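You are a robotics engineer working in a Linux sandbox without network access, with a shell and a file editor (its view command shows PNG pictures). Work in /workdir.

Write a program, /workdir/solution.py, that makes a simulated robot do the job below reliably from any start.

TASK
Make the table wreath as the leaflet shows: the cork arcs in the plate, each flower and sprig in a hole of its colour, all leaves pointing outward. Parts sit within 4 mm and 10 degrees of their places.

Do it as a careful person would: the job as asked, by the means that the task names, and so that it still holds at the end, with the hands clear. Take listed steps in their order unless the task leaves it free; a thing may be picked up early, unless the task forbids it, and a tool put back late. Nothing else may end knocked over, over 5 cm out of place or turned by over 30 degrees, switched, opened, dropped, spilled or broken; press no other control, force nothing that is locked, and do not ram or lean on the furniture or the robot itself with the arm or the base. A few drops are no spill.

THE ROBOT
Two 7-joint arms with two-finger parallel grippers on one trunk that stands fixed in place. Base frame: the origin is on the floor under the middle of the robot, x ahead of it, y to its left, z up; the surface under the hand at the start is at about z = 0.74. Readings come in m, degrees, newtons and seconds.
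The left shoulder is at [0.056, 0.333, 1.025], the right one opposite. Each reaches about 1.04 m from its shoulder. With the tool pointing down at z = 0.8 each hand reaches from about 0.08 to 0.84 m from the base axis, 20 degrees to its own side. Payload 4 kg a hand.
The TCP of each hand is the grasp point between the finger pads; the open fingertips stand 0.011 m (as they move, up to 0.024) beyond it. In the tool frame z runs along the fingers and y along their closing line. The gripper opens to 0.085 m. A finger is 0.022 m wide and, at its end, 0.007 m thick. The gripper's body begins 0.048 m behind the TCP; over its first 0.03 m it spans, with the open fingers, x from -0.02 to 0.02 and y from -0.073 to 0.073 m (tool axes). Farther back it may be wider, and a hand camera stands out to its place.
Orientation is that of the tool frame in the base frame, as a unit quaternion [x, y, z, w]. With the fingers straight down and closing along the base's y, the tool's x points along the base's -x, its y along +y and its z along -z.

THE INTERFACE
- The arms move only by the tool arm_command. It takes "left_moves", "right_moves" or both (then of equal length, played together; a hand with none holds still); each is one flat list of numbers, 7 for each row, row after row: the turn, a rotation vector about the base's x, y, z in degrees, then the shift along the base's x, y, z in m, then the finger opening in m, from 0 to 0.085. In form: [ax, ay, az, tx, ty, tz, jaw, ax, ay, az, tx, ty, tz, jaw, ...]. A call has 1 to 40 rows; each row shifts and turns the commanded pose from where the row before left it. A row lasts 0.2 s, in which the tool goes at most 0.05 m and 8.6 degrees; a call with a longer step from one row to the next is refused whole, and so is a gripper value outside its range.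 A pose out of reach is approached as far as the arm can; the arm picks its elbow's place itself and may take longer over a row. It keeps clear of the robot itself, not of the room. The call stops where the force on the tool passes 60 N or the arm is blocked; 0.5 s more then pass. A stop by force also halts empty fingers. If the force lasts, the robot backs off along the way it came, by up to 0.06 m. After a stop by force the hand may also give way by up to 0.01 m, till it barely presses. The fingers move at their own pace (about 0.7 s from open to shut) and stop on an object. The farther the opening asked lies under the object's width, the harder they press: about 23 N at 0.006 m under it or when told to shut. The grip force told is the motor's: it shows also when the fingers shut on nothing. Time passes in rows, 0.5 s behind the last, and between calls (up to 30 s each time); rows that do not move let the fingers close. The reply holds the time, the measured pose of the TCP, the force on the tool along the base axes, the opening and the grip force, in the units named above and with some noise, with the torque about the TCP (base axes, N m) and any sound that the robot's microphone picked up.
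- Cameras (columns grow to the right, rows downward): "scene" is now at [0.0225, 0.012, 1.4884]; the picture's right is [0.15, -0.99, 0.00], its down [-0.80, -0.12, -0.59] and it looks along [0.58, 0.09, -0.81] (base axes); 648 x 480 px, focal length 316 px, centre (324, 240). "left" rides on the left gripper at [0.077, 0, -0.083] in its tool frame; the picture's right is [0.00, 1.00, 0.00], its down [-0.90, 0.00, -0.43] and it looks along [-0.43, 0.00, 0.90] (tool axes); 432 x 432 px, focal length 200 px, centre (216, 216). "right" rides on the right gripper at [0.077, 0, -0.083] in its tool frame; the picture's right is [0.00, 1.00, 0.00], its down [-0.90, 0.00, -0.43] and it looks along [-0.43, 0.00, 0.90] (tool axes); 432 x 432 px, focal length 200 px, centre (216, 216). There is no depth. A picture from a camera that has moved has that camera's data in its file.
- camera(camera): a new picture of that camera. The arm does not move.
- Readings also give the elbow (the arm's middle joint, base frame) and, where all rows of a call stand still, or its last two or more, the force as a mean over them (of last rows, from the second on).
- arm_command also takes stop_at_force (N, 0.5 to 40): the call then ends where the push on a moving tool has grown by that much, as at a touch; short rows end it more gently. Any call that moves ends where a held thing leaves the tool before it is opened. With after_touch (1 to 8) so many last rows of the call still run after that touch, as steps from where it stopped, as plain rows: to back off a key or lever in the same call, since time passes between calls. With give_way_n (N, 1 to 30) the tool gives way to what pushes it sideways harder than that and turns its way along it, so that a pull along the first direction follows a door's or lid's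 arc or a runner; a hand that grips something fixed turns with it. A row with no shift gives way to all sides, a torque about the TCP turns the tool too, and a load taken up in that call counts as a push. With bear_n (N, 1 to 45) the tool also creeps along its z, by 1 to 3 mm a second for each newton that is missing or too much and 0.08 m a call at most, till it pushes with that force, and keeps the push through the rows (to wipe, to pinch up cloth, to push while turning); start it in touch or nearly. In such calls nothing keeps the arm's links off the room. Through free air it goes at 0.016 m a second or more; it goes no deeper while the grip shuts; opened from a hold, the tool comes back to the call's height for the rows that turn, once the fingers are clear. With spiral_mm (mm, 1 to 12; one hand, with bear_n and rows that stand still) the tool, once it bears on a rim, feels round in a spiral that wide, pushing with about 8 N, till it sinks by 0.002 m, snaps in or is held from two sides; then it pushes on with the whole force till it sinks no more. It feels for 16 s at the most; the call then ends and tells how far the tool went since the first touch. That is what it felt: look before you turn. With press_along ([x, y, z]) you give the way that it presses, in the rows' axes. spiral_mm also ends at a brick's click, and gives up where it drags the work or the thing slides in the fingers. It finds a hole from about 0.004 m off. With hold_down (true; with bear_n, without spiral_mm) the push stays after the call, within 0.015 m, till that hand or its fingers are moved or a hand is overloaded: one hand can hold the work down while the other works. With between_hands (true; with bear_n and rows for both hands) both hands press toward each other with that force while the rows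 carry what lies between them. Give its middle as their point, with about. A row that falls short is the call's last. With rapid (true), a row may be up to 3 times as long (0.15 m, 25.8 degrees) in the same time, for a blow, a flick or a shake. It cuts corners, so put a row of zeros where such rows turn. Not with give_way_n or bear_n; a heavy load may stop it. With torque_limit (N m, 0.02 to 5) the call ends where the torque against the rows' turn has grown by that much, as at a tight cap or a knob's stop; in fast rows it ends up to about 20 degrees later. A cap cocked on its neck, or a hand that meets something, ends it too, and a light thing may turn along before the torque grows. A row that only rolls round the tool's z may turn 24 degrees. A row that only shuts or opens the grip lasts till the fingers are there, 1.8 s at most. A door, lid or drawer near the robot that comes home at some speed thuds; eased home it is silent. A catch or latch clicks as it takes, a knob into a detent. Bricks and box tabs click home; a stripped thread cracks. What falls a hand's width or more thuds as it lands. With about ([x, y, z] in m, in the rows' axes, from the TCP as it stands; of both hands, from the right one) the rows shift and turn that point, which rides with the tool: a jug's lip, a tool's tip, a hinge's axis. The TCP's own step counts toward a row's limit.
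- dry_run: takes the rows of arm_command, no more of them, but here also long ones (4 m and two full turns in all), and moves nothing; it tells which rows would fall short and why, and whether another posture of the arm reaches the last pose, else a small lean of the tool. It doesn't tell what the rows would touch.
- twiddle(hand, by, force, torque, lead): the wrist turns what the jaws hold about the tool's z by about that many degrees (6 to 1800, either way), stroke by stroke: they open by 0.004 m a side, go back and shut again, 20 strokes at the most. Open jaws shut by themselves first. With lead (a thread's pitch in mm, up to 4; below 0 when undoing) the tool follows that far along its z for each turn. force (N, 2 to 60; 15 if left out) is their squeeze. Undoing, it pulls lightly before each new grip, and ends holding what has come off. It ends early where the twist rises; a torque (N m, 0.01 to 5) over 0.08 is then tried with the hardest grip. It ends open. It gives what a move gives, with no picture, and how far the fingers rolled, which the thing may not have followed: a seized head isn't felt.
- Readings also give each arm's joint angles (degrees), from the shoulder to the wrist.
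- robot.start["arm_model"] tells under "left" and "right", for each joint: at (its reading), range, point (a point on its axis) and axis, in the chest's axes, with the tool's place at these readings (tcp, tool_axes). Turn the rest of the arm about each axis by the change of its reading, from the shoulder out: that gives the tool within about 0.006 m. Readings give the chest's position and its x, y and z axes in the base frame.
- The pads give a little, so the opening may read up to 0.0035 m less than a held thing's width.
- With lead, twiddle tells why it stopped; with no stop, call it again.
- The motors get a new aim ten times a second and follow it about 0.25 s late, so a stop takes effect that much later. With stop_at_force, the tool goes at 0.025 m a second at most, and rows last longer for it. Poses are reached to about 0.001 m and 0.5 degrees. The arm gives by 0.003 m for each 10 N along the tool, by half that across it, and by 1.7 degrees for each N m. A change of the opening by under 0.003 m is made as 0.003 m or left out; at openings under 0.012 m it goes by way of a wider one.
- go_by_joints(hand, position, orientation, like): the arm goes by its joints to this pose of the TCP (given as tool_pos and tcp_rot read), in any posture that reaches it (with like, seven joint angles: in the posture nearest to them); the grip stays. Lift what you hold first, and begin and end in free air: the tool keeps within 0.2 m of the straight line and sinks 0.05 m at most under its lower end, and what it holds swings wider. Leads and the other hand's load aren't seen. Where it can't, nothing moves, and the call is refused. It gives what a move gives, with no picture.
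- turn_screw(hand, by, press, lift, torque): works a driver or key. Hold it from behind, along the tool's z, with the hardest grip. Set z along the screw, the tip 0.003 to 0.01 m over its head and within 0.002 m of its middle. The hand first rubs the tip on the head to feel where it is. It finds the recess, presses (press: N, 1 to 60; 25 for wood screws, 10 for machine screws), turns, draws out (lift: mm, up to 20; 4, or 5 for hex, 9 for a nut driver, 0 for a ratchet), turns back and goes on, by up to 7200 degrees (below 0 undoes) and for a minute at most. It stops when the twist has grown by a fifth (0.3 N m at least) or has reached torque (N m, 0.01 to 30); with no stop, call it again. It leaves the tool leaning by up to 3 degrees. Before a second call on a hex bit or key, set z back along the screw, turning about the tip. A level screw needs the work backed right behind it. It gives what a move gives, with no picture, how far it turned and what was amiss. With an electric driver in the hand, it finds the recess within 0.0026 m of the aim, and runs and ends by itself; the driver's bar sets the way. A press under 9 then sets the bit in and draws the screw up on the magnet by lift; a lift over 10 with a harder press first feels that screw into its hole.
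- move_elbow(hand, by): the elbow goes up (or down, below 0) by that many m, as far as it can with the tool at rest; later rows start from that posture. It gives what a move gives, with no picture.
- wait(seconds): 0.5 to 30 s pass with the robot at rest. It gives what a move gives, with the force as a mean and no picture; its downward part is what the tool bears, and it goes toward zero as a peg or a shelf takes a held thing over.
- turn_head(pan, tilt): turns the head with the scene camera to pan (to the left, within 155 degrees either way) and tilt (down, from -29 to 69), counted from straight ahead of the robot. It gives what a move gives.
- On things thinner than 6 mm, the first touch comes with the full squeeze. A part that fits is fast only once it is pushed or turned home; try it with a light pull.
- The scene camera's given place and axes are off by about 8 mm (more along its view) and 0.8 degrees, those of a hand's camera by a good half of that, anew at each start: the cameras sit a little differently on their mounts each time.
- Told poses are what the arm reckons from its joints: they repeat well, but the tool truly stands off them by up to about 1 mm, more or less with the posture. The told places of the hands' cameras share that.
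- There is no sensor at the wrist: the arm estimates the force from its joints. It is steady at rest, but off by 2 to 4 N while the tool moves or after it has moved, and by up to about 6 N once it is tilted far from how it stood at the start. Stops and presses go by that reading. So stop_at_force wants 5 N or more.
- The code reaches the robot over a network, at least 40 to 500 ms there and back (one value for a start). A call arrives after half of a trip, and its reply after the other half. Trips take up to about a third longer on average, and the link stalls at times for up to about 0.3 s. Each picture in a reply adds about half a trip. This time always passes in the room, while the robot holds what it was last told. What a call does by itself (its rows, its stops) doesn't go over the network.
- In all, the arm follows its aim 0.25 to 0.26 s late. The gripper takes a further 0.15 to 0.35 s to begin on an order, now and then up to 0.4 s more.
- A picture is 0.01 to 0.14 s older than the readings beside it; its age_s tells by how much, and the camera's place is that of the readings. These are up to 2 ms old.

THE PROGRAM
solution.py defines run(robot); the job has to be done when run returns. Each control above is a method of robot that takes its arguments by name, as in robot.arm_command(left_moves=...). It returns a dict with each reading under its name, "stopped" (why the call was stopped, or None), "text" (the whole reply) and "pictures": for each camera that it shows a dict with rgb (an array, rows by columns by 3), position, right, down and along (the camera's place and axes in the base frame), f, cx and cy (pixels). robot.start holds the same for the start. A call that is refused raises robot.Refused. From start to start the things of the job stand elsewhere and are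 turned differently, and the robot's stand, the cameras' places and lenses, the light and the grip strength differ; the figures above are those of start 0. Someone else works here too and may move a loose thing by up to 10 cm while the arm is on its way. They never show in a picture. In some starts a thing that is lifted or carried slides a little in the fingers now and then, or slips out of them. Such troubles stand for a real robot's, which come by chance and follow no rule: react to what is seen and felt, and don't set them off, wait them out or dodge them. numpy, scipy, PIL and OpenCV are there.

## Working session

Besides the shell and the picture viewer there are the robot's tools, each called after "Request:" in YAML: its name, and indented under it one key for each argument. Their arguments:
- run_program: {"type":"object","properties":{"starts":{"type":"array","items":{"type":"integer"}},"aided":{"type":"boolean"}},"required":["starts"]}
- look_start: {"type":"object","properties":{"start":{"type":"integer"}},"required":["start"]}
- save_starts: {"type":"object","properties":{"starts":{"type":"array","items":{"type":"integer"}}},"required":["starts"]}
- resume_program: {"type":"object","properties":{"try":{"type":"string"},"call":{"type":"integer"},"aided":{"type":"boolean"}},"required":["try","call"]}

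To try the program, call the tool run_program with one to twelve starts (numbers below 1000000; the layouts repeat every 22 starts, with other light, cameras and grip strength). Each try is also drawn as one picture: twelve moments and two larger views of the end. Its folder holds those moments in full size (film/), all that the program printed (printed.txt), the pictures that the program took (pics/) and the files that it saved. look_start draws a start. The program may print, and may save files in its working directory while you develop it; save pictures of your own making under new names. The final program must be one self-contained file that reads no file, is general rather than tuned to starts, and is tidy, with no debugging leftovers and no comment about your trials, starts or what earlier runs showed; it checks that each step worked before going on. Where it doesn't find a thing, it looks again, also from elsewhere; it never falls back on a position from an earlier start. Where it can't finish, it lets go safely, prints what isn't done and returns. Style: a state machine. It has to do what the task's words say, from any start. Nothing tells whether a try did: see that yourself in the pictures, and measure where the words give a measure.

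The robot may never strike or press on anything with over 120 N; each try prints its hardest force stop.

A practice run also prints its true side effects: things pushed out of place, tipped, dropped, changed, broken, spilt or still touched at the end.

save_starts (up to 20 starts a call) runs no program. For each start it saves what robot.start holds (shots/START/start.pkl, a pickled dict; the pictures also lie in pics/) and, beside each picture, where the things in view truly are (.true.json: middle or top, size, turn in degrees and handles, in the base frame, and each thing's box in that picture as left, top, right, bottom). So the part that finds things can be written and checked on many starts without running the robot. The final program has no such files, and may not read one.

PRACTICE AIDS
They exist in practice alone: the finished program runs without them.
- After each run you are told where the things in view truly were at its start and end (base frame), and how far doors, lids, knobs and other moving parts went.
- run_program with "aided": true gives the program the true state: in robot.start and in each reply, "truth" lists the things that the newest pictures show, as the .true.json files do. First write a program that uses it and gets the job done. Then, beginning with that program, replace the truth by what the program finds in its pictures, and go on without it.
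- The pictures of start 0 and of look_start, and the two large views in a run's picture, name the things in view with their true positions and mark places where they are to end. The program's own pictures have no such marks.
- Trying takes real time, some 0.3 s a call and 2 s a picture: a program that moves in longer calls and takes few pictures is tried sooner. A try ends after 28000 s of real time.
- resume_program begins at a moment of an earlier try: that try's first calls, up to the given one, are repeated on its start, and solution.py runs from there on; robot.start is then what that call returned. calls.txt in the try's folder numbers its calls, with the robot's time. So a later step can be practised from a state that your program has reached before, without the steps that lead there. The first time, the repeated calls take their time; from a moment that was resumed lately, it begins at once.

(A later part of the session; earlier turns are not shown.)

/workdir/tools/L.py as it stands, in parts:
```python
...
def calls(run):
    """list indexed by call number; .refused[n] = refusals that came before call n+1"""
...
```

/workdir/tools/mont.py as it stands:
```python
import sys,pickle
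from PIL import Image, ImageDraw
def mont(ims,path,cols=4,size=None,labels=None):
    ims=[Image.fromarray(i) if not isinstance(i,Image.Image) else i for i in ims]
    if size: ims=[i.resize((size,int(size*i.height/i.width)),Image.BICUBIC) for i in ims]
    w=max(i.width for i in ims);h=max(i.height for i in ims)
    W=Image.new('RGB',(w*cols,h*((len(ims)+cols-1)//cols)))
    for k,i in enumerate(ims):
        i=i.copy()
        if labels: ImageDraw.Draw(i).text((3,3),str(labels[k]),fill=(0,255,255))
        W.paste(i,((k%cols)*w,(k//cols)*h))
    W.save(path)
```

```bash
cd /workdir && sed -n 1,300p src/z_job.py
```

```text
# ---------------------------------------------------------------- the job

# Where each hand looks in a survey: x, y outward from the plate, and the view's azimuth (outward) and elevation.
SURVEY = ((0.70, 0.12, 0, 60), (0.76, 0.36, 30, 58), (0.56, 0.45, 60, 66), (0.52, 0.24, 110, 66),
          (0.36, 0.38, 150, 72), (0.48, 0.26, 200, 66), (0.34, 0.08, 240, 72))
# How each hand looks at the wreath: azimuth, elevation and distance.
MEASURING_VIEWS = ((220, 68, 0.26), (140, 76, 0.17), (60, 66, 0.24), (-30, 56, 0.18), (-90, 28, 0.24))
REVIEWING_VIEWS = ((60, 68, 0.24), (150, 72, 0.24), (230, 68, 0.24))
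# Where an arc is aimed, try by try, in its own frame: outward it has more room between the dividers.
ARC_AIMS = MM * np.array([(1.0, 0, 0), (1.3, 1.7, 0), (1.3, -1.7, 0), (2.3, 0, 0), (-0.4, 0, 0)])
STEM_AIMS = np.array([0 * X, *(1.4 * MM * heading(np.arange(0, 720, 144.0)))])
MOST_TRIES = 8  # with one hold on a thing
MOST_SETBACKS = 60


class Job:
    """The state machine.  Each state is a method that does one step, checks it and returns the next state."""

    def __init__(self, robot):
        self.rig, self.bench = Rig(robot), Bench()
        self.pilot = Pilot(self.bench)
        self.planner = Planner(self.rig, self.bench, self.pilot)
        self.hands = list(self.rig.hands.values())
        self.held, self.slot, self.hole, self.own_view = None, None, None, None
        self.surveys, self.setbacks, self.tries_with_held = 0, 0, 0
        self.survey_due, self.wreath_measured = True, False
        self.reviewed, self.adjustments, self.awry = set(), Counter(), []
        self.trouble_spots = []

    def run(self):
        state = self.choose
        while state:
            _state(self, state)  # DEV
            try:
                state = state()
            except (Setback, self.rig.robot.Refused, ValueError, IndexError, cv2.error) as setback:
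                print(f"{state.__name__}: {setback}")
                if not isinstance(setback, (Setback, self.rig.robot.Refused)): import traceback; print("ERROR: " + traceback.format_exc())  # DEV
                self.setbacks += 1
                state = None if state == self.finish else self.recover if self.setbacks < MOST_SETBACKS else self.finish
        self.report()

    # ---- helpers

    def take_turn(self, hand):
        self.pilot.rest(hand.other)
        return hand

    def hold(self, held):
        self.held = held
        for hand in self.hands:
            hand.load = np.zeros((0, 4))
        if held:
            held.hand.load = moved_balls(held.pose, held.kind.balls if held.kind else arc_balls())

    @staticmethod
    def grips(hand, grasp):
        """Whether the hand holds a thing by that grasp; a light grip that has slackened is made good first."""
        if grasp.light and hand.force < 0.7 * LIGHT_GRIP:
            hand.squeeze(grasp.width)
        return hand.force > 4 and 0.35 * grasp.width < hand.opening < grasp.width + 5 * MM

    def check_hold(self):
        if not self.grips(self.held.hand, self.held.grasp):
            raise Setback("the thing has left the fingers")

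    def troubles_at(self, place):
        return sum(length((place - spot)[:2]) < 0.035 for spot in self.trouble_spots)

    def least_gap(self, place):
        """The room that the fingers must have there: less each time that taking a thing has failed."""
        return MM * (0.5 - 1.5 * min(self.troubles_at(place) - 1, 4))

    def wait_over(self, move):
        self.take_turn(move.hand).grip(move.grasp.wide)
        try:
            self.pilot.travel(move.hand, move.posture)
        except Setback:
            self.planner.failed.append(move)
            raise
        return self.pilot.look(move.hand)

    def close_on(self, move, target):
        """Brings the open fingers round a thing and shuts them; draws back where that goes wrong."""
        hand, grasp = move.hand, move.grasp
        if hand.line(drawn_back(target, 0.035), step=0.025) and hand.line(target, step=5 * MM, stop_at_force=9):
            hand.settle(target, 0.6 * MM)
            if grasp.light:
                hand.squeeze(grasp.width)
            else:
                hand.grip(0)
            print("  gripped", grasp.family, hand.opening, hand.force, np.round(difference(hand.tool, target)[0] / MM, 1))  # DEV
            if self.grips(hand, grasp):
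                return
            hand.grip(max(grasp.wide, hand.opening + 6 * MM))
        self.planner.failed.append(move)
        self.pilot.rise(hand, 0.035)
        raise Setback(f"the fingers did not get round the {grasp.family}")

    def let_go(self, spare=8 * MM, back=0.03):
        hand = self.held.hand
        hand.grip(hand.opening + spare)
        self.hold(None)
        self.pilot.rise(hand, back)

    @staticmethod
    def press_down(hand, target, beyond):
        """Lowers the hand gently to the target and a little beyond; tells how far over it something bore it."""
        hand.line(shifted(target, -beyond * Z), step=1.5 * MM, stop_at_force=6)
        return hand.tool[2, 3] - target[2, 3]

    def views_of_wreath(self, hands, angles):
        views = []
        for hand in hands:
            self.take_turn(hand)
            views += [self.pilot.look_along(hand, self.bench.plate[:3, 3], distance, elevation, hand.side * azimuth)
                      for azimuth, elevation, distance in angles]
        for view in views:
            view.blank(self.bench.leaflet)
        return views

    def spot_from_afar(self):
        """Roughly where the plate is, by the head's camera, which looks round if need be."""
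        pan, tilt = self.rig.readings["head pan, tilt"]
        for aside in (0, 25, -25):
            if aside:
                self.rig.readings = self.rig.robot.turn_head(pan=pan + aside, tilt=tilt)
            view = self.rig.look("scene")
            plate = spot_plate([view])
            if plate is not None:
                return view, plate
        raise Setback("no plate in sight")

    def find_plate_again(self, hand):
        """Locates the plate afresh with a free hand, after it has not been where it was."""
        self.take_turn(hand)
        self.pilot.rest(hand)
        plate = self.spot_from_afar()[1]
        self.bench.locate_plate(self.pilot.look_round(hand, plate, 0.25, 70, 3))

    # ---- states

    def choose(self):
        """Picks the next step in the leaflet's order."""
        bench = self.bench
        if self.survey_due:
            return self.survey
        if len(bench.seated_arcs) < 4:
            return self.fetch_arc
        if not self.wreath_measured:
            return self.measure_wreath
        for kind in KINDS:
            if bench.free_holes(kind):
                return self.fetch_part
            if kind not in self.reviewed and kind is not ROSE:
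                return self.review
        return self.finish

    def survey(self):
        """Looks over the whole table, each time from somewhat other places."""
        bench, pilot = self.bench, self.pilot
        for hand in self.hands:
            pilot.rest(hand)
        scene, plate = self.spot_from_afar()
        if not self.surveys and (leaflet := find_leaflet([scene], plate)) is not None:
            bench.leaflet = leaflet_balls(leaflet)
        shift = 0.04 * heading(137.5 * self.surveys) * min(self.surveys, 1)
        self.surveys += 1
        views = []
        for hand in self.hands:
            self.take_turn(hand)
            views += [pilot.look_along(hand, shift + (x, plate[1] + hand.side * y, TABLE), 0.35, elevation,
                                       hand.side * azimuth) for x, y, azimuth, elevation in SURVEY]
        if len({sighting.camera for sighting in self.rig.sightings}) < len(HANDS):
            self.rig.calibrate(views, TABLE + ARC_HEIGHT)
        if (leaflet := find_leaflet(views, plate)) is not None:
            bench.leaflet = leaflet_balls(leaflet)
        for view in views:
            view.blank(bench.leaflet)
        bench.racks = find_racks(views) or bench.racks
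        bench.locate_plate(views)
        bench.locate_arcs(views)
        bench.draw_relief()
        bench.locate_parts(views, np.array([np.mean(SEARCH_X), bench.plate[1, 3], TABLE]), (0.4, 0.59))
        bench.find_leads(views)
        print("  survey", bench.plate[:2, 3], bearing(bench.plate[:3, 0]), len(bench.loose_arcs), len(bench.racks), [sum(p.kind is k for p in bench.loose_parts) for k in KINDS])  # DEV
        self.survey_due = False
        return self.choose

    def fetch_arc(self):
        bench, planner = self.bench, self.planner
        if not bench.loose_arcs:
            self.survey_due = True
            raise Setback("no loose arc is known")
        far_first = sorted(range(4), key=lambda slot: -apply(bench.slot(slot), ARC_MIDDLE)[0])
        slots = [slot for slot in far_first[:2 if len(bench.seated_arcs) < 2 else 4] if slot not in bench.seated_arcs]
        topmost = max(bench.loose_arcs, key=lambda arc: apply(arc, ARC_MIDDLE)[2])
        arc, self.slot, move = planner.arc_move([topmost] if aloft(topmost) else bench.loose_arcs, slots,
                                                MM * (0.5 - min(self.setbacks, 5)))
        hand = self.take_turn(move.hand)
        views = self.pilot.look_round(hand, apply(arc, ARC_MIDDLE), 0.18, 62, 3)
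        closer = fit_loose_arc(views, arc) if aloft(arc) else None
        if not aloft(arc):
            for view in views:
                view.block(apply(bench.plate, PLATE_RADIUS * heading(np.arange(0, 360, 15.0))))
            self.rig.calibrate(views, TABLE + ARC_HEIGHT)
        print("  mount", hand.name, (self.rig.mounts[hand.name][:3, 3] / MM).round(1), "aloft" * bool(aloft(arc)), closer is not None and ((apply(closer, HOLES) - apply(arc, HOLES)) / MM).round(1).ravel())  # DEV
        seen = refit_arc([self.wait_over(move)], arc if closer is None else closer)
        bench.loose_arcs = [other for other in bench.loose_arcs if other is not arc]
        if seen is None or not same_arc(seen, arc, 6 * MM):
            self.survey_due = True
            raise Setback("the arc is not where it was")
        self.survey_due = True
        self.close_on(move, seen @ move.grasp.tool)
        self.survey_due, self.tries_with_held = False, 0
        self.hold(Held(hand, None, move.grasp, inverse(hand.tool) @ seen))
        bench.draw_relief()
        self.pilot.rise(hand)
        self.check_hold()
        return self.seat_arc

    def look_at_held_arc(self):
        """Fits the held arc anew; gives the picture, with the arc marked as hiding what is behind it."""
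        held, tool = self.held, self.held.hand.tool
        self.check_hold()
        view = self.pilot.look(held.hand)
        arc = fit_held_arc(view, tool @ held.pose, tool)
        if arc is None:
            raise Setback("the held arc's rings don't show")
        self.hold(held._replace(pose=inverse(tool) @ arc))
        print("  arc in hand", np.round(difference(held.pose, self.held.pose)[0] / MM, 1), difference(held.pose, self.held.pose)[1].round(1))  # DEV
        for piece in apply(arc, ARC_PIECES):
            view.block(piece)
        return view

    def seat_arc(self):
        """Measures the held arc and the plate in one picture, and lowers the arc into its quarter."""
        bench, hand, before = self.bench, self.take_turn(self.held.hand), self.bench.plate
        aside = min(self.tries_with_held, 1) * (0.03 * heading(137.5 * self.tries_with_held) + 0.02 * Z)
        hovers = [bench.slot(self.slot) @ pose(aside + (x, 0, 0.076)) for x in (-0.07, -0.05, -0.09)]
        self.pilot.go(hand, np.array(hovers) @ inverse(self.held.pose), np.array([0, 3, 3]))
        view = self.look_at_held_arc()
        try:
            bench.locate_plate([view])
        except Setback:
            self.find_plate_again(hand.other)
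            raise
        if length(difference(before, bench.plate)[0]) > 0.01:
            raise Setback("the plate was not where it had been")
        hand.line(shifted(bench.slot(self.slot) @ inverse(self.held.pose), 0.05 * Z))
        for aim in ARC_AIMS:
            target = bench.slot(self.slot) @ pose(aim) @ inverse(self.held.pose)
            if not hand.line(shifted(target, 0.012 * Z), step=5 * MM, stop_at_force=9):
                self.tries_with_held = MOST_TRIES
                raise Setback("the way down into the quarter is not free")
            hand.settle(shifted(target, 0.012 * Z))
            over = self.press_down(hand, target, 2 * MM)
            print("  arc over", round(over / MM, 1), self.rig.readings["stopped"])  # DEV
            if over < 2 * MM:
                self.let_go()
                return self.check_arc
            hand.line(shifted(target, 0.016 * Z))
            self.look_at_held_arc()
        raise Setback("the arc does not go into its place")

    def check_arc(self):
        bench, slot = self.bench, self.bench.slot(self.slot)
        hand = min(self.hands, key=lambda one: length(one.tool[:3, 3] - slot[:3, 3]))
        hand.grip(OPEN)
        self.survey_due = True
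        arc = refit_arc([self.pilot.look(hand)], slot)
        print("  arc seated", None if arc is None else (apply(inverse(slot) @ arc, HOLES[[0, 3]]) - HOLES[[0, 3]])[:, :2].ravel().round(4) / MM)  # DEV
        if arc is None or not bench.sits_in(arc, self.slot):
            raise Setback("the arc does not sit in its place")
        self.survey_due = False
        bench.seated_arcs[self.slot] = arc
        bench.draw_relief()
        return self.choose

    def measure_wreath(self):
        """Measures the holes with both hands, which also ties the hands' calibrations together."""
        bench = self.bench
        views = self.views_of_wreath(self.hands, MEASURING_VIEWS)
        self.rig.calibrate(views, CORK_TOP)
        bench.locate_plate(views)
        arcs = {slot: refit_arc(views, arc) for slot, arc in bench.seated_arcs.items()}
        bench.seated_arcs = {slot: arc for slot, arc in arcs.items() if arc is not None}
        print("  wreath", bench.plate[:2, 3], bearing(bench.plate[:3, 0]), [(hand.joint_offsets.round(2), (self.rig.mounts[hand.name][:3, 3] / MM).round(1)) for hand in self.hands])  # DEV
        if len(bench.seated_arcs) < 4:
            self.survey_due = True
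            raise Setback("an arc is not in its place")
        bench.draw_relief()
        self.wreath_measured = True
        return self.choose

    def fetch_part(self):
        bench, kind = self.bench, next(kind for kind in KINDS if self.bench.free_holes(kind))
        known = [part for part in bench.loose_parts if part.kind is kind]
        if not known:
```

```bash
cd /workdir && sed -n 300,570p src/z_job.py
```

```text
        if not known:
            known = [lead for lead in bench.leads if lead.kind is kind][:1]
            bench.leads = [lead for lead in bench.leads if not any(lead is other for other in known)]
        if not known:
            self.survey_due = True
            raise Setback(f"no loose {kind.name} is known")
        wanted = min(known, key=lambda part: self.troubles_at(part.middle) + length(part.middle - bench.plate[:3, 3]))
        looks = 2 + min(self.troubles_at(wanted.middle), 1)
        self.trouble_spots.append(wanted.middle)
        hand = self.take_turn(self.planner.hand_for(wanted.middle))
        views = self.pilot.look_round(hand, wanted.centre, 0.16, 55, looks)
        bench.locate_parts(views, wanted.middle, (0.05, 0.05))
        near = [part for part in bench.loose_parts if part.kind is kind and length(part.middle - wanted.middle) < 0.05]
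        if not near:
            raise Setback(f"the {kind.name} is not where it was")
        part = min(near, key=lambda part: length(part.middle - wanted.middle))
        move = self.planner.part_move(part, self.least_gap(wanted.middle))
        last = Silhouette(self.wait_over(move), kind, part.middle)
        seen = Fitter([last] + silhouettes_of(views, kind, part.middle), bench).refine(part.pose)
        fit = Fitter([last], bench).judge(seen)
        print("  part", kind.name, part.middle.round(4), round(part.tilt), np.round(fit[1:], 2), np.round(difference(part.pose, seen)[0] / MM, 1), difference(part.pose, seen)[1].round(1))  # DEV
        _show("part", [last] + silhouettes_of(views, kind, part.middle), seen)  # DEV
        if fit.seen < max(0.3, fit.missed) or length(Part(kind, seen).balls - part.balls).max() > 7 * MM:
            raise Setback(f"the {kind.name} does not lie as it seemed to")
        self.close_on(move, seen @ move.grasp.tool)
        bench.loose_parts = [other for other in bench.loose_parts if other is not part]
        self.hold(Held(move.hand, kind, move.grasp, inverse(move.hand.tool) @ seen))
        self.tries_with_held = 0
        self.pilot.rise(move.hand)
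        self.check_hold()
        self.trouble_spots = [spot for spot in self.trouble_spots if length(spot - wanted.middle) > 0.02]
        return self.carry

    def carry(self):
        """Decides what to do with the thing in the hand."""
        self.check_hold()
        self.tries_with_held += 1 if self.held.kind else 2
        if self.tries_with_held > MOST_TRIES:
            return self.put_down
        if not self.held.kind:
            return self.seat_arc
        return self.inspect if self.planner.planting(self.held) else self.hand_over

    def refit_held(self, sights):
        """Fits the held part anew to views, out of which the other parts are taken first."""
        held = self.held
        for view, _ in sights:
            for part in [*self.bench.loose_parts, *self.bench.planted.values()]:
                if part.kind.leafy or part.kind is held.kind:
                    view.blank(part.balls)
        _held(self, sights)  # DEV
        self.hold(held._replace(pose=fit_held_part(sights, held.kind, held.pose, held.grasp)))

    def hand_over(self):
        giver, kind = self.take_turn(self.held.hand), self.held.kind
        posture, spun, move = self.planner.handover(self.held)
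        self.hold(self.held._replace(pose=spun))
        taker = move.hand
        self.pilot.travel(giver, posture)
        self.check_hold()
        taker.grip(move.grasp.wide)
        self.pilot.travel(taker, move.posture)
        self.refit_held([(self.rig.look(hand.name), giver.tool) for hand in (taker, giver)])
        if length(moved_balls(spun, kind.balls) - giver.load).max() > 7 * MM:
            return self.carry
        part = giver.tool @ self.held.pose
        self.close_on(move, part @ move.grasp.tool)
        giver.grip(giver.opening + 0.011)
        self.hold(Held(taker, kind, move.grasp, inverse(taker.tool) @ part))
        giver.line(drawn_back(giver.aim, 0.04), drawn_back(giver.aim, 0.1), step=0.02)
        return self.carry

    def inspect(self):
        """Has the other hand look at the stem from three sides, to know how the part sits in the fingers."""
        held, station = self.held, self.planner.station + 0.04 * Z
        hand, watcher = held.hand, held.hand.other
        seat = self.planner.planting(held)[1]
        yaws = np.arange(-180, 180, 15)
        stands = [pose(station - held.kind.middle, turn(Z, yaw) @ seat[:3, :3]) @ inverse(held.pose) for yaw in yaws]
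        if length(hand.tool[:3, 3] - station) > 0.1:
            self.take_turn(hand)
            if self.tries_with_held > 2:
                self.pilot.go(hand, stands, np.abs(np.abs(yaws) - 180) / 60)
        self.pilot.aim_camera(watcher, station - 0.02 * Z, 0.18 + 0.02 * (self.tries_with_held % 3 == 0), 0,
                              lambda azimuth: abs(wrap(azimuth + watcher.side * 95)) / 15)
        sights, taken = [], []
        for liked in (180, 90, 0):
            crowding = sum(np.maximum(90 - np.abs(wrap(yaws - yaw)), 0) / 5 for yaw in taken)
            taken.append(yaws[self.pilot.go(hand, stands, np.abs(np.abs(yaws) - liked) / 60 + crowding)])
            sights.append((self.rig.look(watcher.name), hand.tool))
        print("  yaws", taken)  # DEV
        self.check_hold()
        self.own_view = self.rig.look(hand.name)
        self.refit_held(sights + [(self.own_view, hand.tool)])
        return self.plant if self.planner.planting(self.held) else self.carry

    def slide_since(self, earlier, view):
        return picture_shift(earlier, view, Part(self.held.kind, self.held.hand.tool @ self.held.pose))

    def plant(self):
        bench, held, hand = self.bench, self.held, self.take_turn(self.held.hand)
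        hole, seat = self.planner.planting(held)
        target = seat @ inverse(held.pose)
        hover = shifted(target, (HOVER + HOLE_DEPTH) * Z)
        self.pilot.go(hand, [hover])
        self.check_hold()
        view = self.rig.look(hand.name)
        if self.slide_since(self.own_view, view) > 1.0 * MM:
            raise Setback(f"the {held.kind.name} has slid in the fingers")
        offset = bench.hole_offset(view, hole)
        if offset is None:
            backward = -0.045 * heading(bearing(hover[:3, 0]) + np.array([0, -35, 35]))
            self.pilot.go(hand, [shifted(hover, back + 0.01 * Z) for back in backward], np.array([0, 3, 3]))
            offset = bench.hole_offset(self.rig.look(hand.name), hole)
            self.pilot.go(hand, [hover])
        if offset is None or length(offset) > 3.5 * MM:
            before = bench.mouth(hole)
            self.find_plate_again(hand.other)
            offset = bench.mouth(hole) - before
            if length(offset) > 2 * MM:
                raise Setback("the plate was not where it had been")
            self.pilot.go(self.take_turn(hand), [hover])
        else:
            bench.shift_arc(hole[0], offset)
        for aim in STEM_AIMS:
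            seated = shifted(target, offset + aim)
            hand.settle(shifted(seated, (HOLE_DEPTH + 4 * MM) * Z))
            over = self.press_down(hand, seated, 1.5 * MM)
            slide = self.slide_since(view, self.rig.look(hand.name))
            print("  over", round(over / MM, 1), self.rig.readings["stopped"], "slide", round(slide / MM, 1), "lateral", (difference(hand.tool, seated)[0] / MM).round(1), (aim / MM).round(1))  # DEV
            self.check_hold()
            if over < 12 * MM or slide > 1.0 * MM:
                break
            hand.line(shifted(seated, (HOLE_DEPTH + 5 * MM) * Z))
        if over > 12 * MM or slide > 3.5 * MM:
            raise Setback(f"the {held.kind.name} did not go into its hole")
        self.let_go()
        bench.planted[hole] = Part(held.kind, bench.seat(hole))
        self.hole = hole
        if over > 1.5 * MM:
            self.tamp(hand, hole)
        return self.check_planted

    def tamp(self, hand, hole):
        """Presses a part home with the shut fingers."""
        top = self.bench.mouth(hole) + (self.bench.planted[hole].kind.height - HOLE_DEPTH + tip_reach(0)) * Z
        targets = [pose(top, turn(Z, yaw) @ DOWN) for yaw in range(0, 360, 30)]
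        hand.grip(0)
        target = targets[self.pilot.go(hand, [shifted(T, 0.03 * Z) for T in targets])]
        hand.line(shifted(target, 0.016 * Z))
        self.press_down(hand, target, 3 * MM)
        print("  tamped", round((hand.tool[2, 3] - target[2, 3]) / MM, 1))  # DEV
        self.pilot.rise(hand)

    def examine(self, views, hole):
        """The part in the hole as the views show it, or None where it is not there."""
        bench, kind = self.bench, self.bench.planted[hole].kind
        seat = bench.seat(hole)
        silhouettes = silhouettes_of(views, kind, apply(seat, kind.middle))
        if not silhouettes:
            return None
        guesses = [seat @ pose(axes=turn(Z, yaw)) for yaw in range(0, 360, 10 if kind.leafy else 360)]
        fit = Fitter(silhouettes, bench).best(guesses, 1)
        part = Part(kind, fit.pose)
        off = part.middle - apply(seat, kind.middle)
        if len(silhouettes) == 1:
            off = np.cross(off, unit(silhouettes[0].view.eye - part.middle))
        print("  examine", hole, kind.name, np.round(fit[2:4], 2), (off / MM).round(1), round(wrap(bearing(part.pose[:3, 0]) - bearing(seat[:3, 0])), 1), round(part.tilt, 1), _truth(part.centre, bench))  # DEV
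        _show("exam%d%d" % hole, silhouettes, fit.pose)  # DEV
        return part if fit.seen > 0.35 and fit.missed < 0.25 and length(off[:2]) < 7 * MM and off[2] < 0.014 else None

    def check_planted(self):
        hole, mouth = self.hole, self.bench.mouth(self.hole)
        hand = min(self.hands, key=lambda one: length(one.tool[:3, 3] - mouth))
        hand.grip(OPEN)
        if not (self.examine([self.pilot.look(hand)], hole)
                or self.examine(self.pilot.look_round(hand, mouth, 0.17, 62), hole)):
            self.survey_due = True
            raise Setback(f"the {self.bench.planted.pop(hole).kind.name} does not stand in its hole")
        return self.choose

    def review(self):
        """Looks at all that is planted, and lists what is missing, stands proud or is turned."""
        bench = self.bench
        views = self.views_of_wreath(self.hands, REVIEWING_VIEWS)
        bench.locate_plate(views)
        final = not any(bench.free_holes(kind) for kind in KINDS)
        self.awry = []
        for hole in list(bench.planted):
            part = self.examine(views, hole)
            if part:
                bench.planted[hole] = part
                if bench.stands_proud(hole) or bench.twist(hole) > (6.5 if final else 4.5):
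                    self.awry.append(hole)
            else:
                self.survey_due = True
                del bench.planted[hole]
        if any(self.adjustments[hole] < 2 for hole in self.awry):
            return self.adjust
        if not self.survey_due:
            self.reviewed.add(BUTTERCUP if final else SPRIG)
        return self.choose

    def adjust(self):
        """Presses home each part that stands proud, and turns each sprig whose leaf is off."""
        bench = self.bench
        for hole in [hole for hole in self.awry if self.adjustments[hole] < 2]:
            self.adjustments[hole] += 1
            if bench.stands_proud(hole):
                self.tamp(self.take_turn(self.planner.hand_for(bench.mouth(hole))), hole)
                continue
            move = self.planner.adjusting_move(hole)
            self.wait_over(move)
            self.close_on(move, move.target)
            mouth, spin = bench.mouth(hole), bearing(bench.seat(hole)[:3, 0]) - bearing(bench.planted[hole].pose[:3, 0])
            move.hand.settle(flat_pose(mouth, spin) @ pose(-mouth) @ move.target)
            move.hand.grip(move.hand.opening + 8 * MM)
            self.pilot.rise(move.hand, 0.03)
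            bench.planted[hole] = Part(SPRIG, bench.seat(hole))
        return self.choose

    def put_down(self):
        """Lays the held thing on the freest spot of the table beside the plate."""
        bench, hand = self.bench, self.take_turn(self.held.hand)
        spots = [bench.plate[:3, 3] + (dx, side * dy, TABLE - CORK_TOP)
                 for dx in (0, 0.05, 0.1) for dy in (0.18, 0.2) for side in (-1, 1)]
        targets, costs = [], []
        for spot, yaw in itertools.product(spots, range(0, 360, 45)):
            T = pose(spot, turn(Z, yaw) @ DOWN @ turn(Y, 0 if self.held.kind else -self.held.grasp.lean))
            load = moved_balls(T, hand.load)
            gaps = cKDTree(bench.obstacles(spot)[:, :2]).query(load[:, :2])[0] - load[:, 3]
            targets.append(shifted(T, (FLIGHT + 5 * MM - hand.height(T)) * Z))
            costs.append(200 * max(0.03 - gaps.min(), 0))
        self.pilot.go(hand, targets, np.array(costs))
        self.press_down(hand, shifted(hand.tool, -(FLIGHT + 4 * MM) * Z), 0.0)
        self.let_go(0.014)
        self.survey_due = True
        return self.choose

    def recover(self):
        """Gets the hands clear after a setback, and goes on with what is still held."""
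        if self.held and not self.grips(self.held.hand, self.held.grasp):
            self.held.hand.grip(self.held.grasp.wide)
            self.hold(None)
            self.survey_due = True
        for hand in self.hands:
            self.pilot.rise(hand)
        return self.carry if self.held else self.choose

    def finish(self):
        if self.held:
            self.put_down()
        for hand in self.hands:
            self.pilot.rise(hand)
            self.pilot.rest(hand)

    def report(self):
        bench = self.bench
        missing = {"arc": 4 - len(bench.seated_arcs)}
        for kind in KINDS:
            missing[kind.name] = 4 * HOLE_COLOURS.count(kind.hole) - sum(p.kind is kind for p in bench.planted.values())
        undone = [f"{count} {name}(s) not in place" for name, count in missing.items() if count]
        undone += [f"{len(self.awry)} part(s) awry"] if self.awry else []
        print("Not done: " + ", ".join(undone) if undone else "The wreath is made.")


def run(robot):
    Job(robot).run()
```

```bash
cd /workdir && cat src/f_world.py; cat tools/L.py; cat exp/rec.py
```

```text
# ---------------------------------------------------------------- what is known about the table

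HOLE_DEPTH = 0.0183


class Bench:
    """The things on the table, as last seen.  A hole is named by its quarter of the plate and its number on the arc."""

    def __init__(self):
        self.plate = None
        self.leaflet = np.zeros((0, 4))
        self.racks, self.loose_arcs, self.seated_arcs = [], [], {}
        self.loose_parts, self.leads, self.planted = [], [], {}
        self.relief = self.sure_relief = None

    def slot(self, number):
        """The pose of an arc that sits in that quarter of the plate."""
        return self.plate @ flat_pose((0, 0, 0), 45 + 90 * number)

    def holes(self, kind):
        return [(slot, k) for slot in self.seated_arcs for k, colour in enumerate(HOLE_COLOURS) if colour == kind.hole]

    def free_holes(self, kind):
        return [hole for hole in self.holes(kind) if hole not in self.planted]

    def mouth(self, hole):
        return apply(self.seated_arcs[hole[0]], HOLES[hole[1]])

    def seat(self, hole):
        """The pose of a part that is home in the hole, with its leaf outward."""
        return flat_pose(self.mouth(hole) - HOLE_DEPTH * Z, bearing(self.mouth(hole) - self.plate[:3, 3]))

    def is_planted(self, kind, point, place):
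        """Whether a planted part of the kind has that point of it at the place."""
        return any(part.kind is kind and length((apply(part.pose, point) - place)[:2]) < 0.016 and place[2] > CORK_TOP
                   for part in self.planted.values())

    def stands_proud(self, hole):
        part = self.planted[hole]
        return part.pose[2, 3] - self.seat(hole)[2, 3] > (3 if part.kind.leafy else 7) * MM

    def twist(self, hole):
        """By how much the leaf of the part in the hole is turned from pointing outward."""
        part = self.planted[hole]
        return part.kind.leafy * abs(wrap(bearing(part.pose[:3, 0]) - bearing(self.seat(hole)[:3, 0])))

    def shift_arc(self, slot, by):
        """Follows an arc that has shifted within the play that it has in the plate."""
        self.seated_arcs[slot] = shifted(self.seated_arcs[slot], by)
        self.planted.update({hole: Part(part.kind, shifted(part.pose, by))
                             for hole, part in self.planted.items() if hole[0] == slot})

    def move_plate(self, plate):
        """Takes the plate's new pose, and moves what is in it along."""
        move = np.eye(4) if self.plate is None else plate @ inverse(self.plate)
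        self.plate = plate
        self.seated_arcs = {slot: move @ arc for slot, arc in self.seated_arcs.items()}
        self.planted = {hole: Part(part.kind, move @ part.pose) for hole, part in self.planted.items()}
        self.draw_relief()

    def ring_offsets(self, views):
        """For the empty holes whose rings show: by how much they lie off their places."""
        offsets = {}
        for kind in KINDS:
            for hole in self.free_holes(kind):
                mouth = self.mouth(hole)
                rings = [measure_ring(view, kind.hole, mouth) for view in views if view.sees(mouth)]
                rings = [ring for ring in rings if ring is not None]
                if rings:
                    offsets[hole] = np.median(rings, 0) - mouth
        return offsets

    def hole_offset(self, view, hole):
        """By how much the hole lies off its place, by its own ring or else by those near it; None where none shows."""
        offsets = self.ring_offsets([view])
        near = [offset for other, offset in offsets.items() if length(self.mouth(other) - self.mouth(hole)) < 0.08]
        print("  rings", hole, len(offsets), len(near), None if hole not in offsets else (offsets[hole][:2] / MM).round(1), near and (np.median(near, 0)[:2] / MM).round(1))  # DEV
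        return offsets.get(hole, np.median(near, 0) if near else None)

    def locate_plate(self, views):
        """Finds the plate by its outline, and its turn by the dividers or by the colours round the wreath."""
        guesses = ([] if self.plate is None else [self.plate[:3, 3]]) + [spot_plate(views)]
        fits = [fit_plate_middle(views, guess) for guess in guesses if guess is not None]
        middle, support = max(fits, key=lambda fit: fit[1], default=(None, 0))
        if support < 35 - len(self.planted):
            raise Setback("the plate is not to be seen")
        before = 0.0 if self.plate is None else bearing(self.plate[:3, 0])
        if not self.seated_arcs:
            yaw = fit_plate_yaw(views, middle)
        else:
            yaw = before if length((middle - self.plate[:3, 3])[:2]) < 4 * MM else self.wreath_yaw(views, middle)
        if yaw is None:
            raise Setback("the plate's turn is not to be seen")
        self.move_plate(flat_pose((*middle[:2], CORK_TOP), before + wrap(yaw - before, 90)))
        offsets = self.ring_offsets(views)
        if len(offsets) >= 2:
            places = np.array([self.mouth(hole) for hole in offsets] + [self.plate[:3, 3]] * 4)
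            self.move_plate(fit_flat_pose(places, places + [*offsets.values(), *np.zeros((4, 3))]) @ self.plate)

    def wreath_yaw(self, views, middle):
        yaws, score = bearing(self.plate[:3, 0]) + np.arange(-45, 45, 0.5), 0
        for kind in (ROSE, BUTTERCUP):
            images = [cv2.GaussianBlur(np.float32(view.scores[kind.colour] > 0), (0, 0), 4) for view in views]
            local = np.array([apply(inverse(self.plate), self.planted[hole].middle if hole in self.planted
                                    else self.mouth(hole)) for hole in self.holes(kind)])
            places = np.array([apply(flat_pose((*middle[:2], CORK_TOP), yaw), local) for yaw in yaws])
            score = score + mosaic(views, images, places)[0].mean(1)
        return yaws[score.argmax()] if score.max() > 0.1 else None

    def locate_arcs(self, views):
        """Finds the arcs that are not yet known to be seated."""
        self.loose_arcs = []
        for arc in arcs_through_rings(views, list(self.seated_arcs.values())):
            slot = next((slot for slot in range(4) if self.sits_in(arc, slot)), None)
            if slot is None:
                self.loose_arcs.append(arc)
            else:
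                self.seated_arcs[slot] = self.slot(slot)

    def sits_in(self, arc, slot):
        return length(apply(arc, HOLES) - apply(self.slot(slot), HOLES)).max() < 3 * MM

    def locate_parts(self, views, middle, half):
        """Replaces what is known of the loose parts within `half` of `middle` by what the views show."""
        xs, ys = (np.arange(middle[k] - half[k] - 0.012, middle[k] + half[k] + 0.012, 4 * MM) for k in (0, 1))
        least_evidence = 0.45 if max(half) > 0.1 else 0.28
        found = [part for kind in KINDS for part in find_parts(views, kind, self, xs, ys, least_evidence)]
        kept = [part for part in self.loose_parts if (np.abs(part.middle - middle)[:2] > half).any()
                and all(length(part.middle - new.middle) > 0.018 for new in found)]
        self.loose_parts = kept + found

    def find_leads(self, views):
        """Notes where the views show the colour of a kind though no known part lies there."""
        grid = level_grid(np.arange(*SEARCH_X, 4 * MM), self.plate[1, 3] + np.arange(-0.55, 0.55, 4 * MM), TABLE + 0.02)
        unexplained = length((grid - self.plate[:3, 3])[..., :2]) > PLATE_RADIUS + 0.04
        for part in self.loose_parts:
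            unexplained &= length((grid - part.centre)[..., :2]) > 0.04
        self.leads = []
        for kind in KINDS:
            images = [cv2.GaussianBlur(np.float32(view.scores[kind.hole] > 0), (0, 0), 4) for view in views]
            mean, count = mosaic(views, images, grid)
            score = mean * (count >= 2) * unexplained
            while score.max() > 0.47:
                place = grid.reshape(-1, 3)[score.argmax()]
                print("  lead", kind.name, place.round(3), score.max().round(2))  # DEV
                self.leads.append(Part(kind, pose(place - kind.middle)))
                score[length(grid - place) < 0.05] = 0

    def draw_relief(self):
        """Maps the heights of the hard things, millimetre by millimetre."""
        origin = np.array([SEARCH_X[0], SEARCH_Y[0]])
        self.relief = np.full(np.round(np.diff([SEARCH_X, SEARCH_Y])[:, 0] / MM).astype(int), TABLE, np.float32)
        bend = heading(np.linspace(-ARC_HALF_ANGLE, ARC_HALF_ANGLE, 16))
        strips = np.stack([ARC_OUTER * bend[:-1], ARC_OUTER * bend[1:], ARC_INNER * bend[1:], ARC_INNER * bend[:-1]], 1)
        shapes = [(apply(self.plate, PLATE_RADIUS * heading(np.arange(0, 360, 6.0))), PLATE_TOP)]
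        shapes += [(apply(rack.pose, np.append(rack.half, 0) * CORNERS[[0, 2, 6, 4]]), RACK_TOP) for rack in self.racks]
        shapes += [(strip, strip[:, 2].max()) for T in [*self.loose_arcs, *self.seated_arcs.values()]
                   for strip in apply(T, strips)]
        for outline, top in sorted(shapes, key=lambda shape: shape[1]):
            cv2.fillPoly(self.relief, [np.round((outline[:, :2] - origin) / MM)[:, ::-1].astype(np.int32)], float(top))
        self.sure_relief = cv2.erode(self.relief, np.ones((9, 9), np.uint8))

    def height(self, points, sure=False):
        """The height of what is hard under the points; where it has to be `sure`, edges are not counted."""
        cells = np.round((points[..., :2] - (SEARCH_X[0], SEARCH_Y[0])) / MM).astype(int)
        cells = np.clip(cells, 0, np.array(self.relief.shape) - 1)
        return (self.sure_relief if sure else self.relief)[cells[..., 0], cells[..., 1]]

    def footing(self, poses, points, balls):
        """For parts with their balls at these points: how far they are sunk in, and how far they are afloat."""
        bottoms = points[..., 2] - balls[:, 3]
        in_hole = (poses[..., 2, 2:3] > 0.9) & (balls[:, 2] < HOLE_DEPTH + MM)
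        sunk = (np.where(in_hole, TABLE, self.height(points, sure=True)) - bottoms).max(-1)
        afloat = (bottoms - self.height(points)).min(-1)
        return np.maximum(sunk - 3 * MM, 0), np.maximum(afloat - 6 * MM, 0)

    def hides(self, points, eye):
        """Whether a hard thing stands between the points and the eye."""
        rays = (eye - points) / (eye - points)[..., 2:]
        hidden = np.zeros(points.shape[:-1], bool)
        for z in (TABLE + 0.012, TABLE + 0.023, CORK_TOP - MM):
            hidden |= (points[..., 2] < z) & (self.height(points + rays * (z - points[..., 2:])) > z)
        return hidden

    def obstacles(self, near, but=None):
        """Balls for all that stands near a place, but for one part or arc."""
        span = np.sinh(np.linspace(-2, 2, 91)) * 0.042
        tops = level_grid(near[0] + span, near[1] + span, 0.0).reshape(-1, 3)
        tops[:, 2] = self.height(tops)
        if any(arc is but for arc in self.loose_arcs):
            local = apply(inverse(but), tops)
            within = np.abs(length(local[:, :2]) - ARC_MIDDLE[0]) < (ARC_OUTER - ARC_INNER) / 2 + 2 * MM
            tops = tops[~(within & (local[:, 0] > 0.9 * np.abs(local[:, 1])))]
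        balls = [np.pad(tops[tops[:, 2] > TABLE + MM], ((0, 0), (0, 1))), self.leaflet]
        balls += [part.balls + (0, 0, 0, MM) for part in [*self.loose_parts, *self.planted.values()]
                  if part is not but and length(part.middle - near) < 0.2]
        return np.concatenate(balls)
import glob,sys,pickle,numpy as np
sys.path.insert(0,'/workdir/tools')
for _f in sorted(glob.glob('/workdir/src/[a-z]_*.py')):
    exec(compile(open(_f).read(),_f,'exec'),globals())
from mont import mont
exec(open('/workdir/exp/state.py').read())
def _state(job,state): print(state.__name__)
np.set_printoptions(precision=4,suppress=True,linewidth=170)
def start(s): return pickle.load(open(f'/workdir/shots/{s}/start.pkl','rb'))
def log(run): return pickle.load(open(glob.glob(f'/workdir/runs/{run}*/log.pkl')[0],'rb'))
class FakeRobot:
    def __init__(s,S): s.start=S
def replay(rig,entry):
    tag,cam,o,rd=entry[:4]; rig.readings=rd; return rig.view_of(cam,o['pictures'][cam])
from PIL import Image
class Calls(list): pass
def calls(run):
    """list indexed by call number; .refused[n] = refusals that came before call n+1"""
    d=glob.glob(f'/workdir/runs/{run}')[0]; out=Calls(); out.refused={}
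    import os
    base=int(open(d+'/resumed.txt').read().split()[1]) if os.path.exists(d+'/resumed.txt') else 0
    out+=[('none',{},{})]*base
    with open(d+'/calls.pkl','rb') as f:
        while True:
            try: e=pickle.load(f)
            except (EOFError,pickle.UnpicklingError): break
            if isinstance(e[2],dict) or run in ('012_start0',): out.append(e)
            else: out.refused.setdefault(len(out)-1,[]).append(e)
    pics=sorted(glob.glob(d+'/pics/*.png'),key=lambda p:int(os.path.basename(p).split('_')[0]))
    for c in ('scene','left','right'):
        if not base and c in out[0][2].get('pictures',{}): out[0][2]['pictures'][c]['rgb']=np.array(Image.open(f'{d}/pics/000_{c}.png').convert('RGB'))
    want=[p for n,kw,o in out[base+1:] if isinstance(o,dict) for p in o.get('pictures',{}).values()]
    for p,f in zip(want,pics[len(pics)-len(want):]): p['file']=f
    return out
def loadpic(p):
    if 'rgb' not in p: p['rgb']=np.array(Image.open(p['file']).convert('RGB'))
    return p
def views_of(C,rig,upto=10**9,first=0):
    out=[]
    for i,(n,kw,o) in enumerate(C[:upto]):
        if not isinstance(o,dict): continue
        if 'left_tool_pos' in o: rig.readings=o
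        if n=='camera' and i>=first: v=rig.view_of(kw['camera'],loadpic(o['pictures'][kw['camera']])); v.n=i; v.truth=o.get('truth'); out.append(v)
    return out
def truth_of(C):
    T={}
    for n,kw,o in C:
        if isinstance(o,dict):
            for t in o.get('truth') or []: T[(t['name'],tuple(t['centre']))]=t
    return list(T.values())
import os
if os.path.exists('/workdir/tmp/a.png'): os.remove('/workdir/tmp/a.png')
def masks(view,near,half=0.05,size=130):
    c,d=view.project(near); r=half*view.f/d; k=size/2/r; M=np.array([[k,0,size/2-k*c[0]],[0,k,size/2-k*c[1]]])
    im=cv2.warpAffine(view.rgb.clip(0,255).astype(np.uint8),M,(size,size),flags=cv2.INTER_CUBIC); o=im//3
    o[cv2.warpAffine(view.blocked,M,(size,size))>0]=(0,0,90)
    for n,col in (('white',(220,220,255)),('pink',(255,0,128)),('yellow',(255,255,0)),('green',(0,255,0))): o[cv2.warpAffine(view.scores[n],M,(size,size))>0]=col
    return [im,o]
class Stop(BaseException): pass
class Replay:
    class Refused(Exception): pass
    def __init__(s,C,upto,hook=None): s.C=C; s.start=C[0][2]; s.n=0; s.upto=upto; s.hook=hook
    def __getattr__(s,name):
        def call(**kw):
            if s.hook: s.hook(s.n)
            pend=s.C.refused.get(s.n)
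            if pend and pend[0][0]==name: raise s.Refused(pend.pop(0)[2])
            s.n+=1
            if s.n>s.upto: raise Stop()
            n,k,o=s.C[s.n]
            if n!=name: print('DIVERGED',s.n,n,name); raise Stop()
            if not isinstance(o,dict): raise s.Refused(o)
            for p in o.get('pictures',{}).values(): loadpic(p)
            return o
        return call
def job_at(C,upto,hook=None,quiet=True):
    r=Replay(C,upto); j=Job(r)
    if hook: r.hook=lambda n:hook(j,n)
    import io,contextlib
    try:
        with contextlib.redirect_stdout(io.StringIO() if quiet else sys.stdout): j.run()
    except Stop: pass
    return j
def job_from(run,state,upto,hook=None,quiet=True):
    C=calls(run); r=Replay(C,upto); r.n=state; j=_load(f'/workdir/runs/{run}/state_{state:04d}.pkl',r)
    if hook: r.hook=lambda n:hook(j,n)
    import io,contextlib
    try:
        with contextlib.redirect_stdout(io.StringIO() if quiet else sys.stdout): j.run()
    except Stop: pass
    return j
def strip(rows,path='tmp/a.png'):
    rows=[np.hstack(r) for r in rows]; w=max(r.shape[1] for r in rows)
    Image.fromarray(np.vstack([np.pad(r,((0,0),(0,w-r.shape[1]),(0,0))) for r in rows])).save(path)
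def V(d):
    v=View.__new__(View); v.__dict__.update(d); return v

def state(run,n):
    fs=sorted(glob.glob(f'/workdir/runs/{run}/state_*.pkl')); f=[f for f in fs if int(f[-8:-4])<=n][-1]; return _load(f),int(f[-8:-4])
def views_at(run,a,b,C=None):
    """job at the state before call a, and the views of calls a..b"""
    j,k=state(run,a); C=C or calls(run); vs=views_of(C,j.rig,b+1,a)
    for v in vs: v.blank(j.bench.leaflet)
    return j,vs

# ---- dev only
import pickle as _pk, time as _tm, os as _os, glob as _gl
np.set_printoptions(precision=4,suppress=True,linewidth=170,legacy='1.25')
_PREP=None; _LIMIT=10**9; _RESUME=None; _STOP=None
exec(open('/workdir/exp/state.py').read())
class _Rec:
    def __init__(s,r):
        s._r=r; s.Refused=r.Refused; s.start=r.start; s._f=open('calls.pkl','wb'); s.n=0; s.t=0; s._put('start',{},r.start); s.t0=_tm.time(); s.truth={}; s.spent={}
    def _put(s,name,kw,o):
        if isinstance(o,dict):
            o=dict(o); s.t=o.get('t',s.t)
            if 'pictures' in o: o['pictures']={c:{k:v for k,v in p.items() if k!='rgb'} for c,p in o['pictures'].items()}
        _pk.dump((name,kw,o),s._f); s._f.flush()
    def __getattr__(s,name):
        def call(**kw):
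            t=_tm.time()
            try: o=getattr(s._r,name)(**kw)
            except s.Refused as e: s._put(name,kw,str(e)); print('  REFUSED',name,str(e)[:150]); raise
            s.truth=o.get('truth') or s.truth; s.n+=1; s._put(name,kw,o); a=s.spent.setdefault(name,[0,0]); a[0]+=1; a[1]+=_tm.time()-t
            if s.n>=_LIMIT: raise KeyError('call limit')
            if o.get('heard'): print('HEARD: '+o['heard'])
            if o.get('stopped') and 'stop_at_force' not in kw: print('  STOPPED',name,o['stopped'][:90])
            return o
        return call
def _state(job,state):
    if state.__name__ not in ('choose','carry','recover'): print(state.__name__)
    if state.__name__=='choose':
        _dump(job,'state_%04d.pkl'%job.rig.robot.n)
        if _STOP and eval(_STOP): raise KeyError('stop condition')
_print=print
def run(robot):
    import traceback
    r=_N[0]=_Rec(robot); f=open('log.txt','w'); loud=[]
    def p(*a):
        _print('[%d t%.0f r%.0f]'%(r.n,r.t,_tm.time()-r.t0),*a,file=f,flush=True)
        if isinstance(a[0],str) and not a[0].startswith(' ') and (': ' in a[0] or 'wreath is' in a[0]): loud.append('[%d] %s'%(r.n,a[0][:90]))
    globals()['print']=p
    try:
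        if _RESUME:
            job=_load('/workdir/runs/%s/state_%04d.pkl'%_RESUME,r); r.n=_RESUME[1]; open('resumed.txt','w').write('%s %d'%_RESUME)
        else: job=Job(r)
        if _PREP: exec(_PREP)
        job.run()
    except Exception: f.write(traceback.format_exc()); loud.append(traceback.format_exc()[-300:] if 'KeyError' not in traceback.format_exc()[-40:] else 'limit')
    finally: p('END',{k:(v[0],round(v[1])) for k,v in r.spent.items()},'cpu %.0f'%_tm.process_time()); _print(' | '.join(loud[:6]+(['...%d...'%len(loud)]+loud[-2:] if len(loud)>6 else [])),'real %.0f'%(_tm.time()-r.t0))
```

```bash
cd /workdir && python3 - <<'E'
import sys; sys.path.insert(0,'tools')
from L import *
c=calls('029_start44')
for i in range(980,996):
    n,kw,r=c[i]
    k={a:(np.round(b,3).tolist() if a not in('hand','camera') and len(np.ravel(b))<10 else (b if a in('hand','camera') else len(b))) for a,b in kw.items()}
    print(i,n,k)
    if isinstance(r,dict):
        print('    ',r.get('t'),r.get('stopped'),r.get('right_joint angles'),r.get('right_elbow'),r.get('right_tool_pos'),'| L',r.get('left_tool_pos'), [l for l in r.get('text','').split('\n') if 'sound' in l.lower() or 'thud' in l.lower()])
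    else: print('   ',r)
E
```

```text
980 arm_command {'left_moves': 21}
     2578.7 None [-42.6, 6.5, -12.5, 109.0, 1.6, 64.9, -0.4] [0.0899, -0.3649, 1.443] [0.3401, -0.4997, 0.9997] | L [0.4896, 0.2177, 0.8466] []
981 arm_command {'left_moves': 21}
     2580.7 None [-42.6, 6.5, -12.5, 109.0, 1.6, 64.9, -0.4] [0.0899, -0.3649, 1.443] [0.34, -0.4997, 0.9997] | L [0.4896, 0.2177, 0.8461] []
982 camera {'camera': 'left'}
     None None None None None | L None []
983 go_by_joints {'hand': 'left', 'position': [0.393, 0.357, 0.834], 'like': [-27.299, 40.539, -35.738, 105.492, 23.237, 62.648, -20.232], 'orientation': [0.986, -0.0, -0.169, -0.0]}
     2584.3 None [-42.6, 6.5, -12.5, 109.0, 1.6, 64.9, -0.4] [0.0899, -0.3649, 1.443] [0.3401, -0.4997, 0.9996] | L [0.3926, 0.3573, 0.8342] []
984 camera {'camera': 'left'}
     None None None None None | L None []
985 go_by_joints {'hand': 'left', 'position': [0.394, 0.374, 0.869], 'like': [-24.045, 31.517, -39.368, 112.936, 35.244, 60.534, 12.97], 'orientation': [0.901, -0.409, -0.123, -0.072]}
     2588.0 None [-42.6, 6.5, -12.5, 109.0, 1.6, 64.9, -0.4] [0.0899, -0.3649, 1.443] [0.3401, -0.4997, 0.9997] | L [0.3939, 0.3743, 0.8694] []
986 go_by_joints {'hand': 'left', 'position': [0.403, 0.366, 0.834], 'like': [-15.547, 31.322, -36.301, 125.145, 55.54, 47.268, 37.463], 'orientation': [-0.634, 0.755, 0.109, 0.13]}
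     2590.3 None [-42.6, 6.5, -12.5, 109.0, 1.6, 64.9, -0.4] [0.0899, -0.3649, 1.443] [0.34, -0.4997, 0.9997] | L [0.402, 0.3654, 0.8339] []
987 camera {'camera': 'left'}
     None None None None None | L None []
988 go_by_joints {'hand': 'left', 'position': [0.34, 0.5, 1.0], 'like': [-46.017, 6.55, -16.136, 108.871, 2.004, 64.856, 29.127], 'orientation': [1.0, 0.0, -0.0, -0.0]}
     2596.1 None [-42.6, 6.5, -12.5, 109.0, 1.6, 64.9, -0.4] [0.0899, -0.3649, 1.443] [0.34, -0.4998, 0.9997] | L [0.34, 0.5001, 1.0002] []
989 arm_command {'right_moves': 21}
     2597.9 None [-42.6, 6.5, -12.5, 109.0, 1.6, 64.9, -0.4] [0.0899, -0.3649, 1.443] [0.34, -0.4997, 0.9997] | L [0.34, 0.5001, 1.0001] []
990 go_by_joints {'hand': 'right', 'position': [0.397, 0.316, 0.854], 'like': [22.75, 67.644, -63.707, 86.287, 87.669, 25.653, -32.004], 'orientation': [0.687, 0.619, 0.282, -0.254]}
     2603.2 None [23.6, 66.0, -60.7, 86.3, 85.4, 22.9, -31.7] [0.414, -0.1851, 1.201] [0.3966, 0.3169, 0.8538] | L [0.34, 0.5001, 1.0001] ['heard: thud']
991 camera {'camera': 'right'}
     None None None None None | L None []
992 go_by_joints {'hand': 'right', 'position': [0.34, -0.5, 1.0], 'like': [-46.059, 6.562, -16.128, 108.861, 2.012, 64.853, 29.175], 'orientation': [1.0, -0.0, -0.0, 0.0]}
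     2609.4 None [-45.8, 6.4, -15.9, 109.1, 1.9, 64.6, 29.3] [0.0869, -0.3659, 1.443] [0.3399, -0.4998, 0.9999] | L [0.34, 0.5001, 1.0001] []
993 go_by_joints {'hand': 'left', 'position': [0.674, 0.429, 0.847], 'like': [-13.755, 53.888, -29.559, 68.873, 47.381, 67.642, 74.14], 'orientation': [-0.634, 0.755, 0.109, 0.13]}
     2613.2 None [-45.8, 6.4, -15.9, 109.1, 1.9, 64.6, 29.3] [0.0879, -0.366, 1.4429] [0.3398, -0.4999, 0.9999] | L [0.674, 0.4288, 0.8465] []
994 camera {'camera': 'left'}
     None None None None None | L None []
995 go_by_joints {'hand': 'left', 'position': [0.671, 0.413, 0.847], 'like': [-26.7, 61.773, -29.257, 50.294, 7.402, 78.608, -71.67], 'orientation': [0.755, 0.634, -0.13, 0.109]}
     2622.3 None [-45.8, 6.4, -15.9, 109.1, 1.9, 64.6, 29.3] [0.0879, -0.366, 1.4429] [0.3399, -0.4998, 1.0] | L [0.6707, 0.4131, 0.8464] []
```

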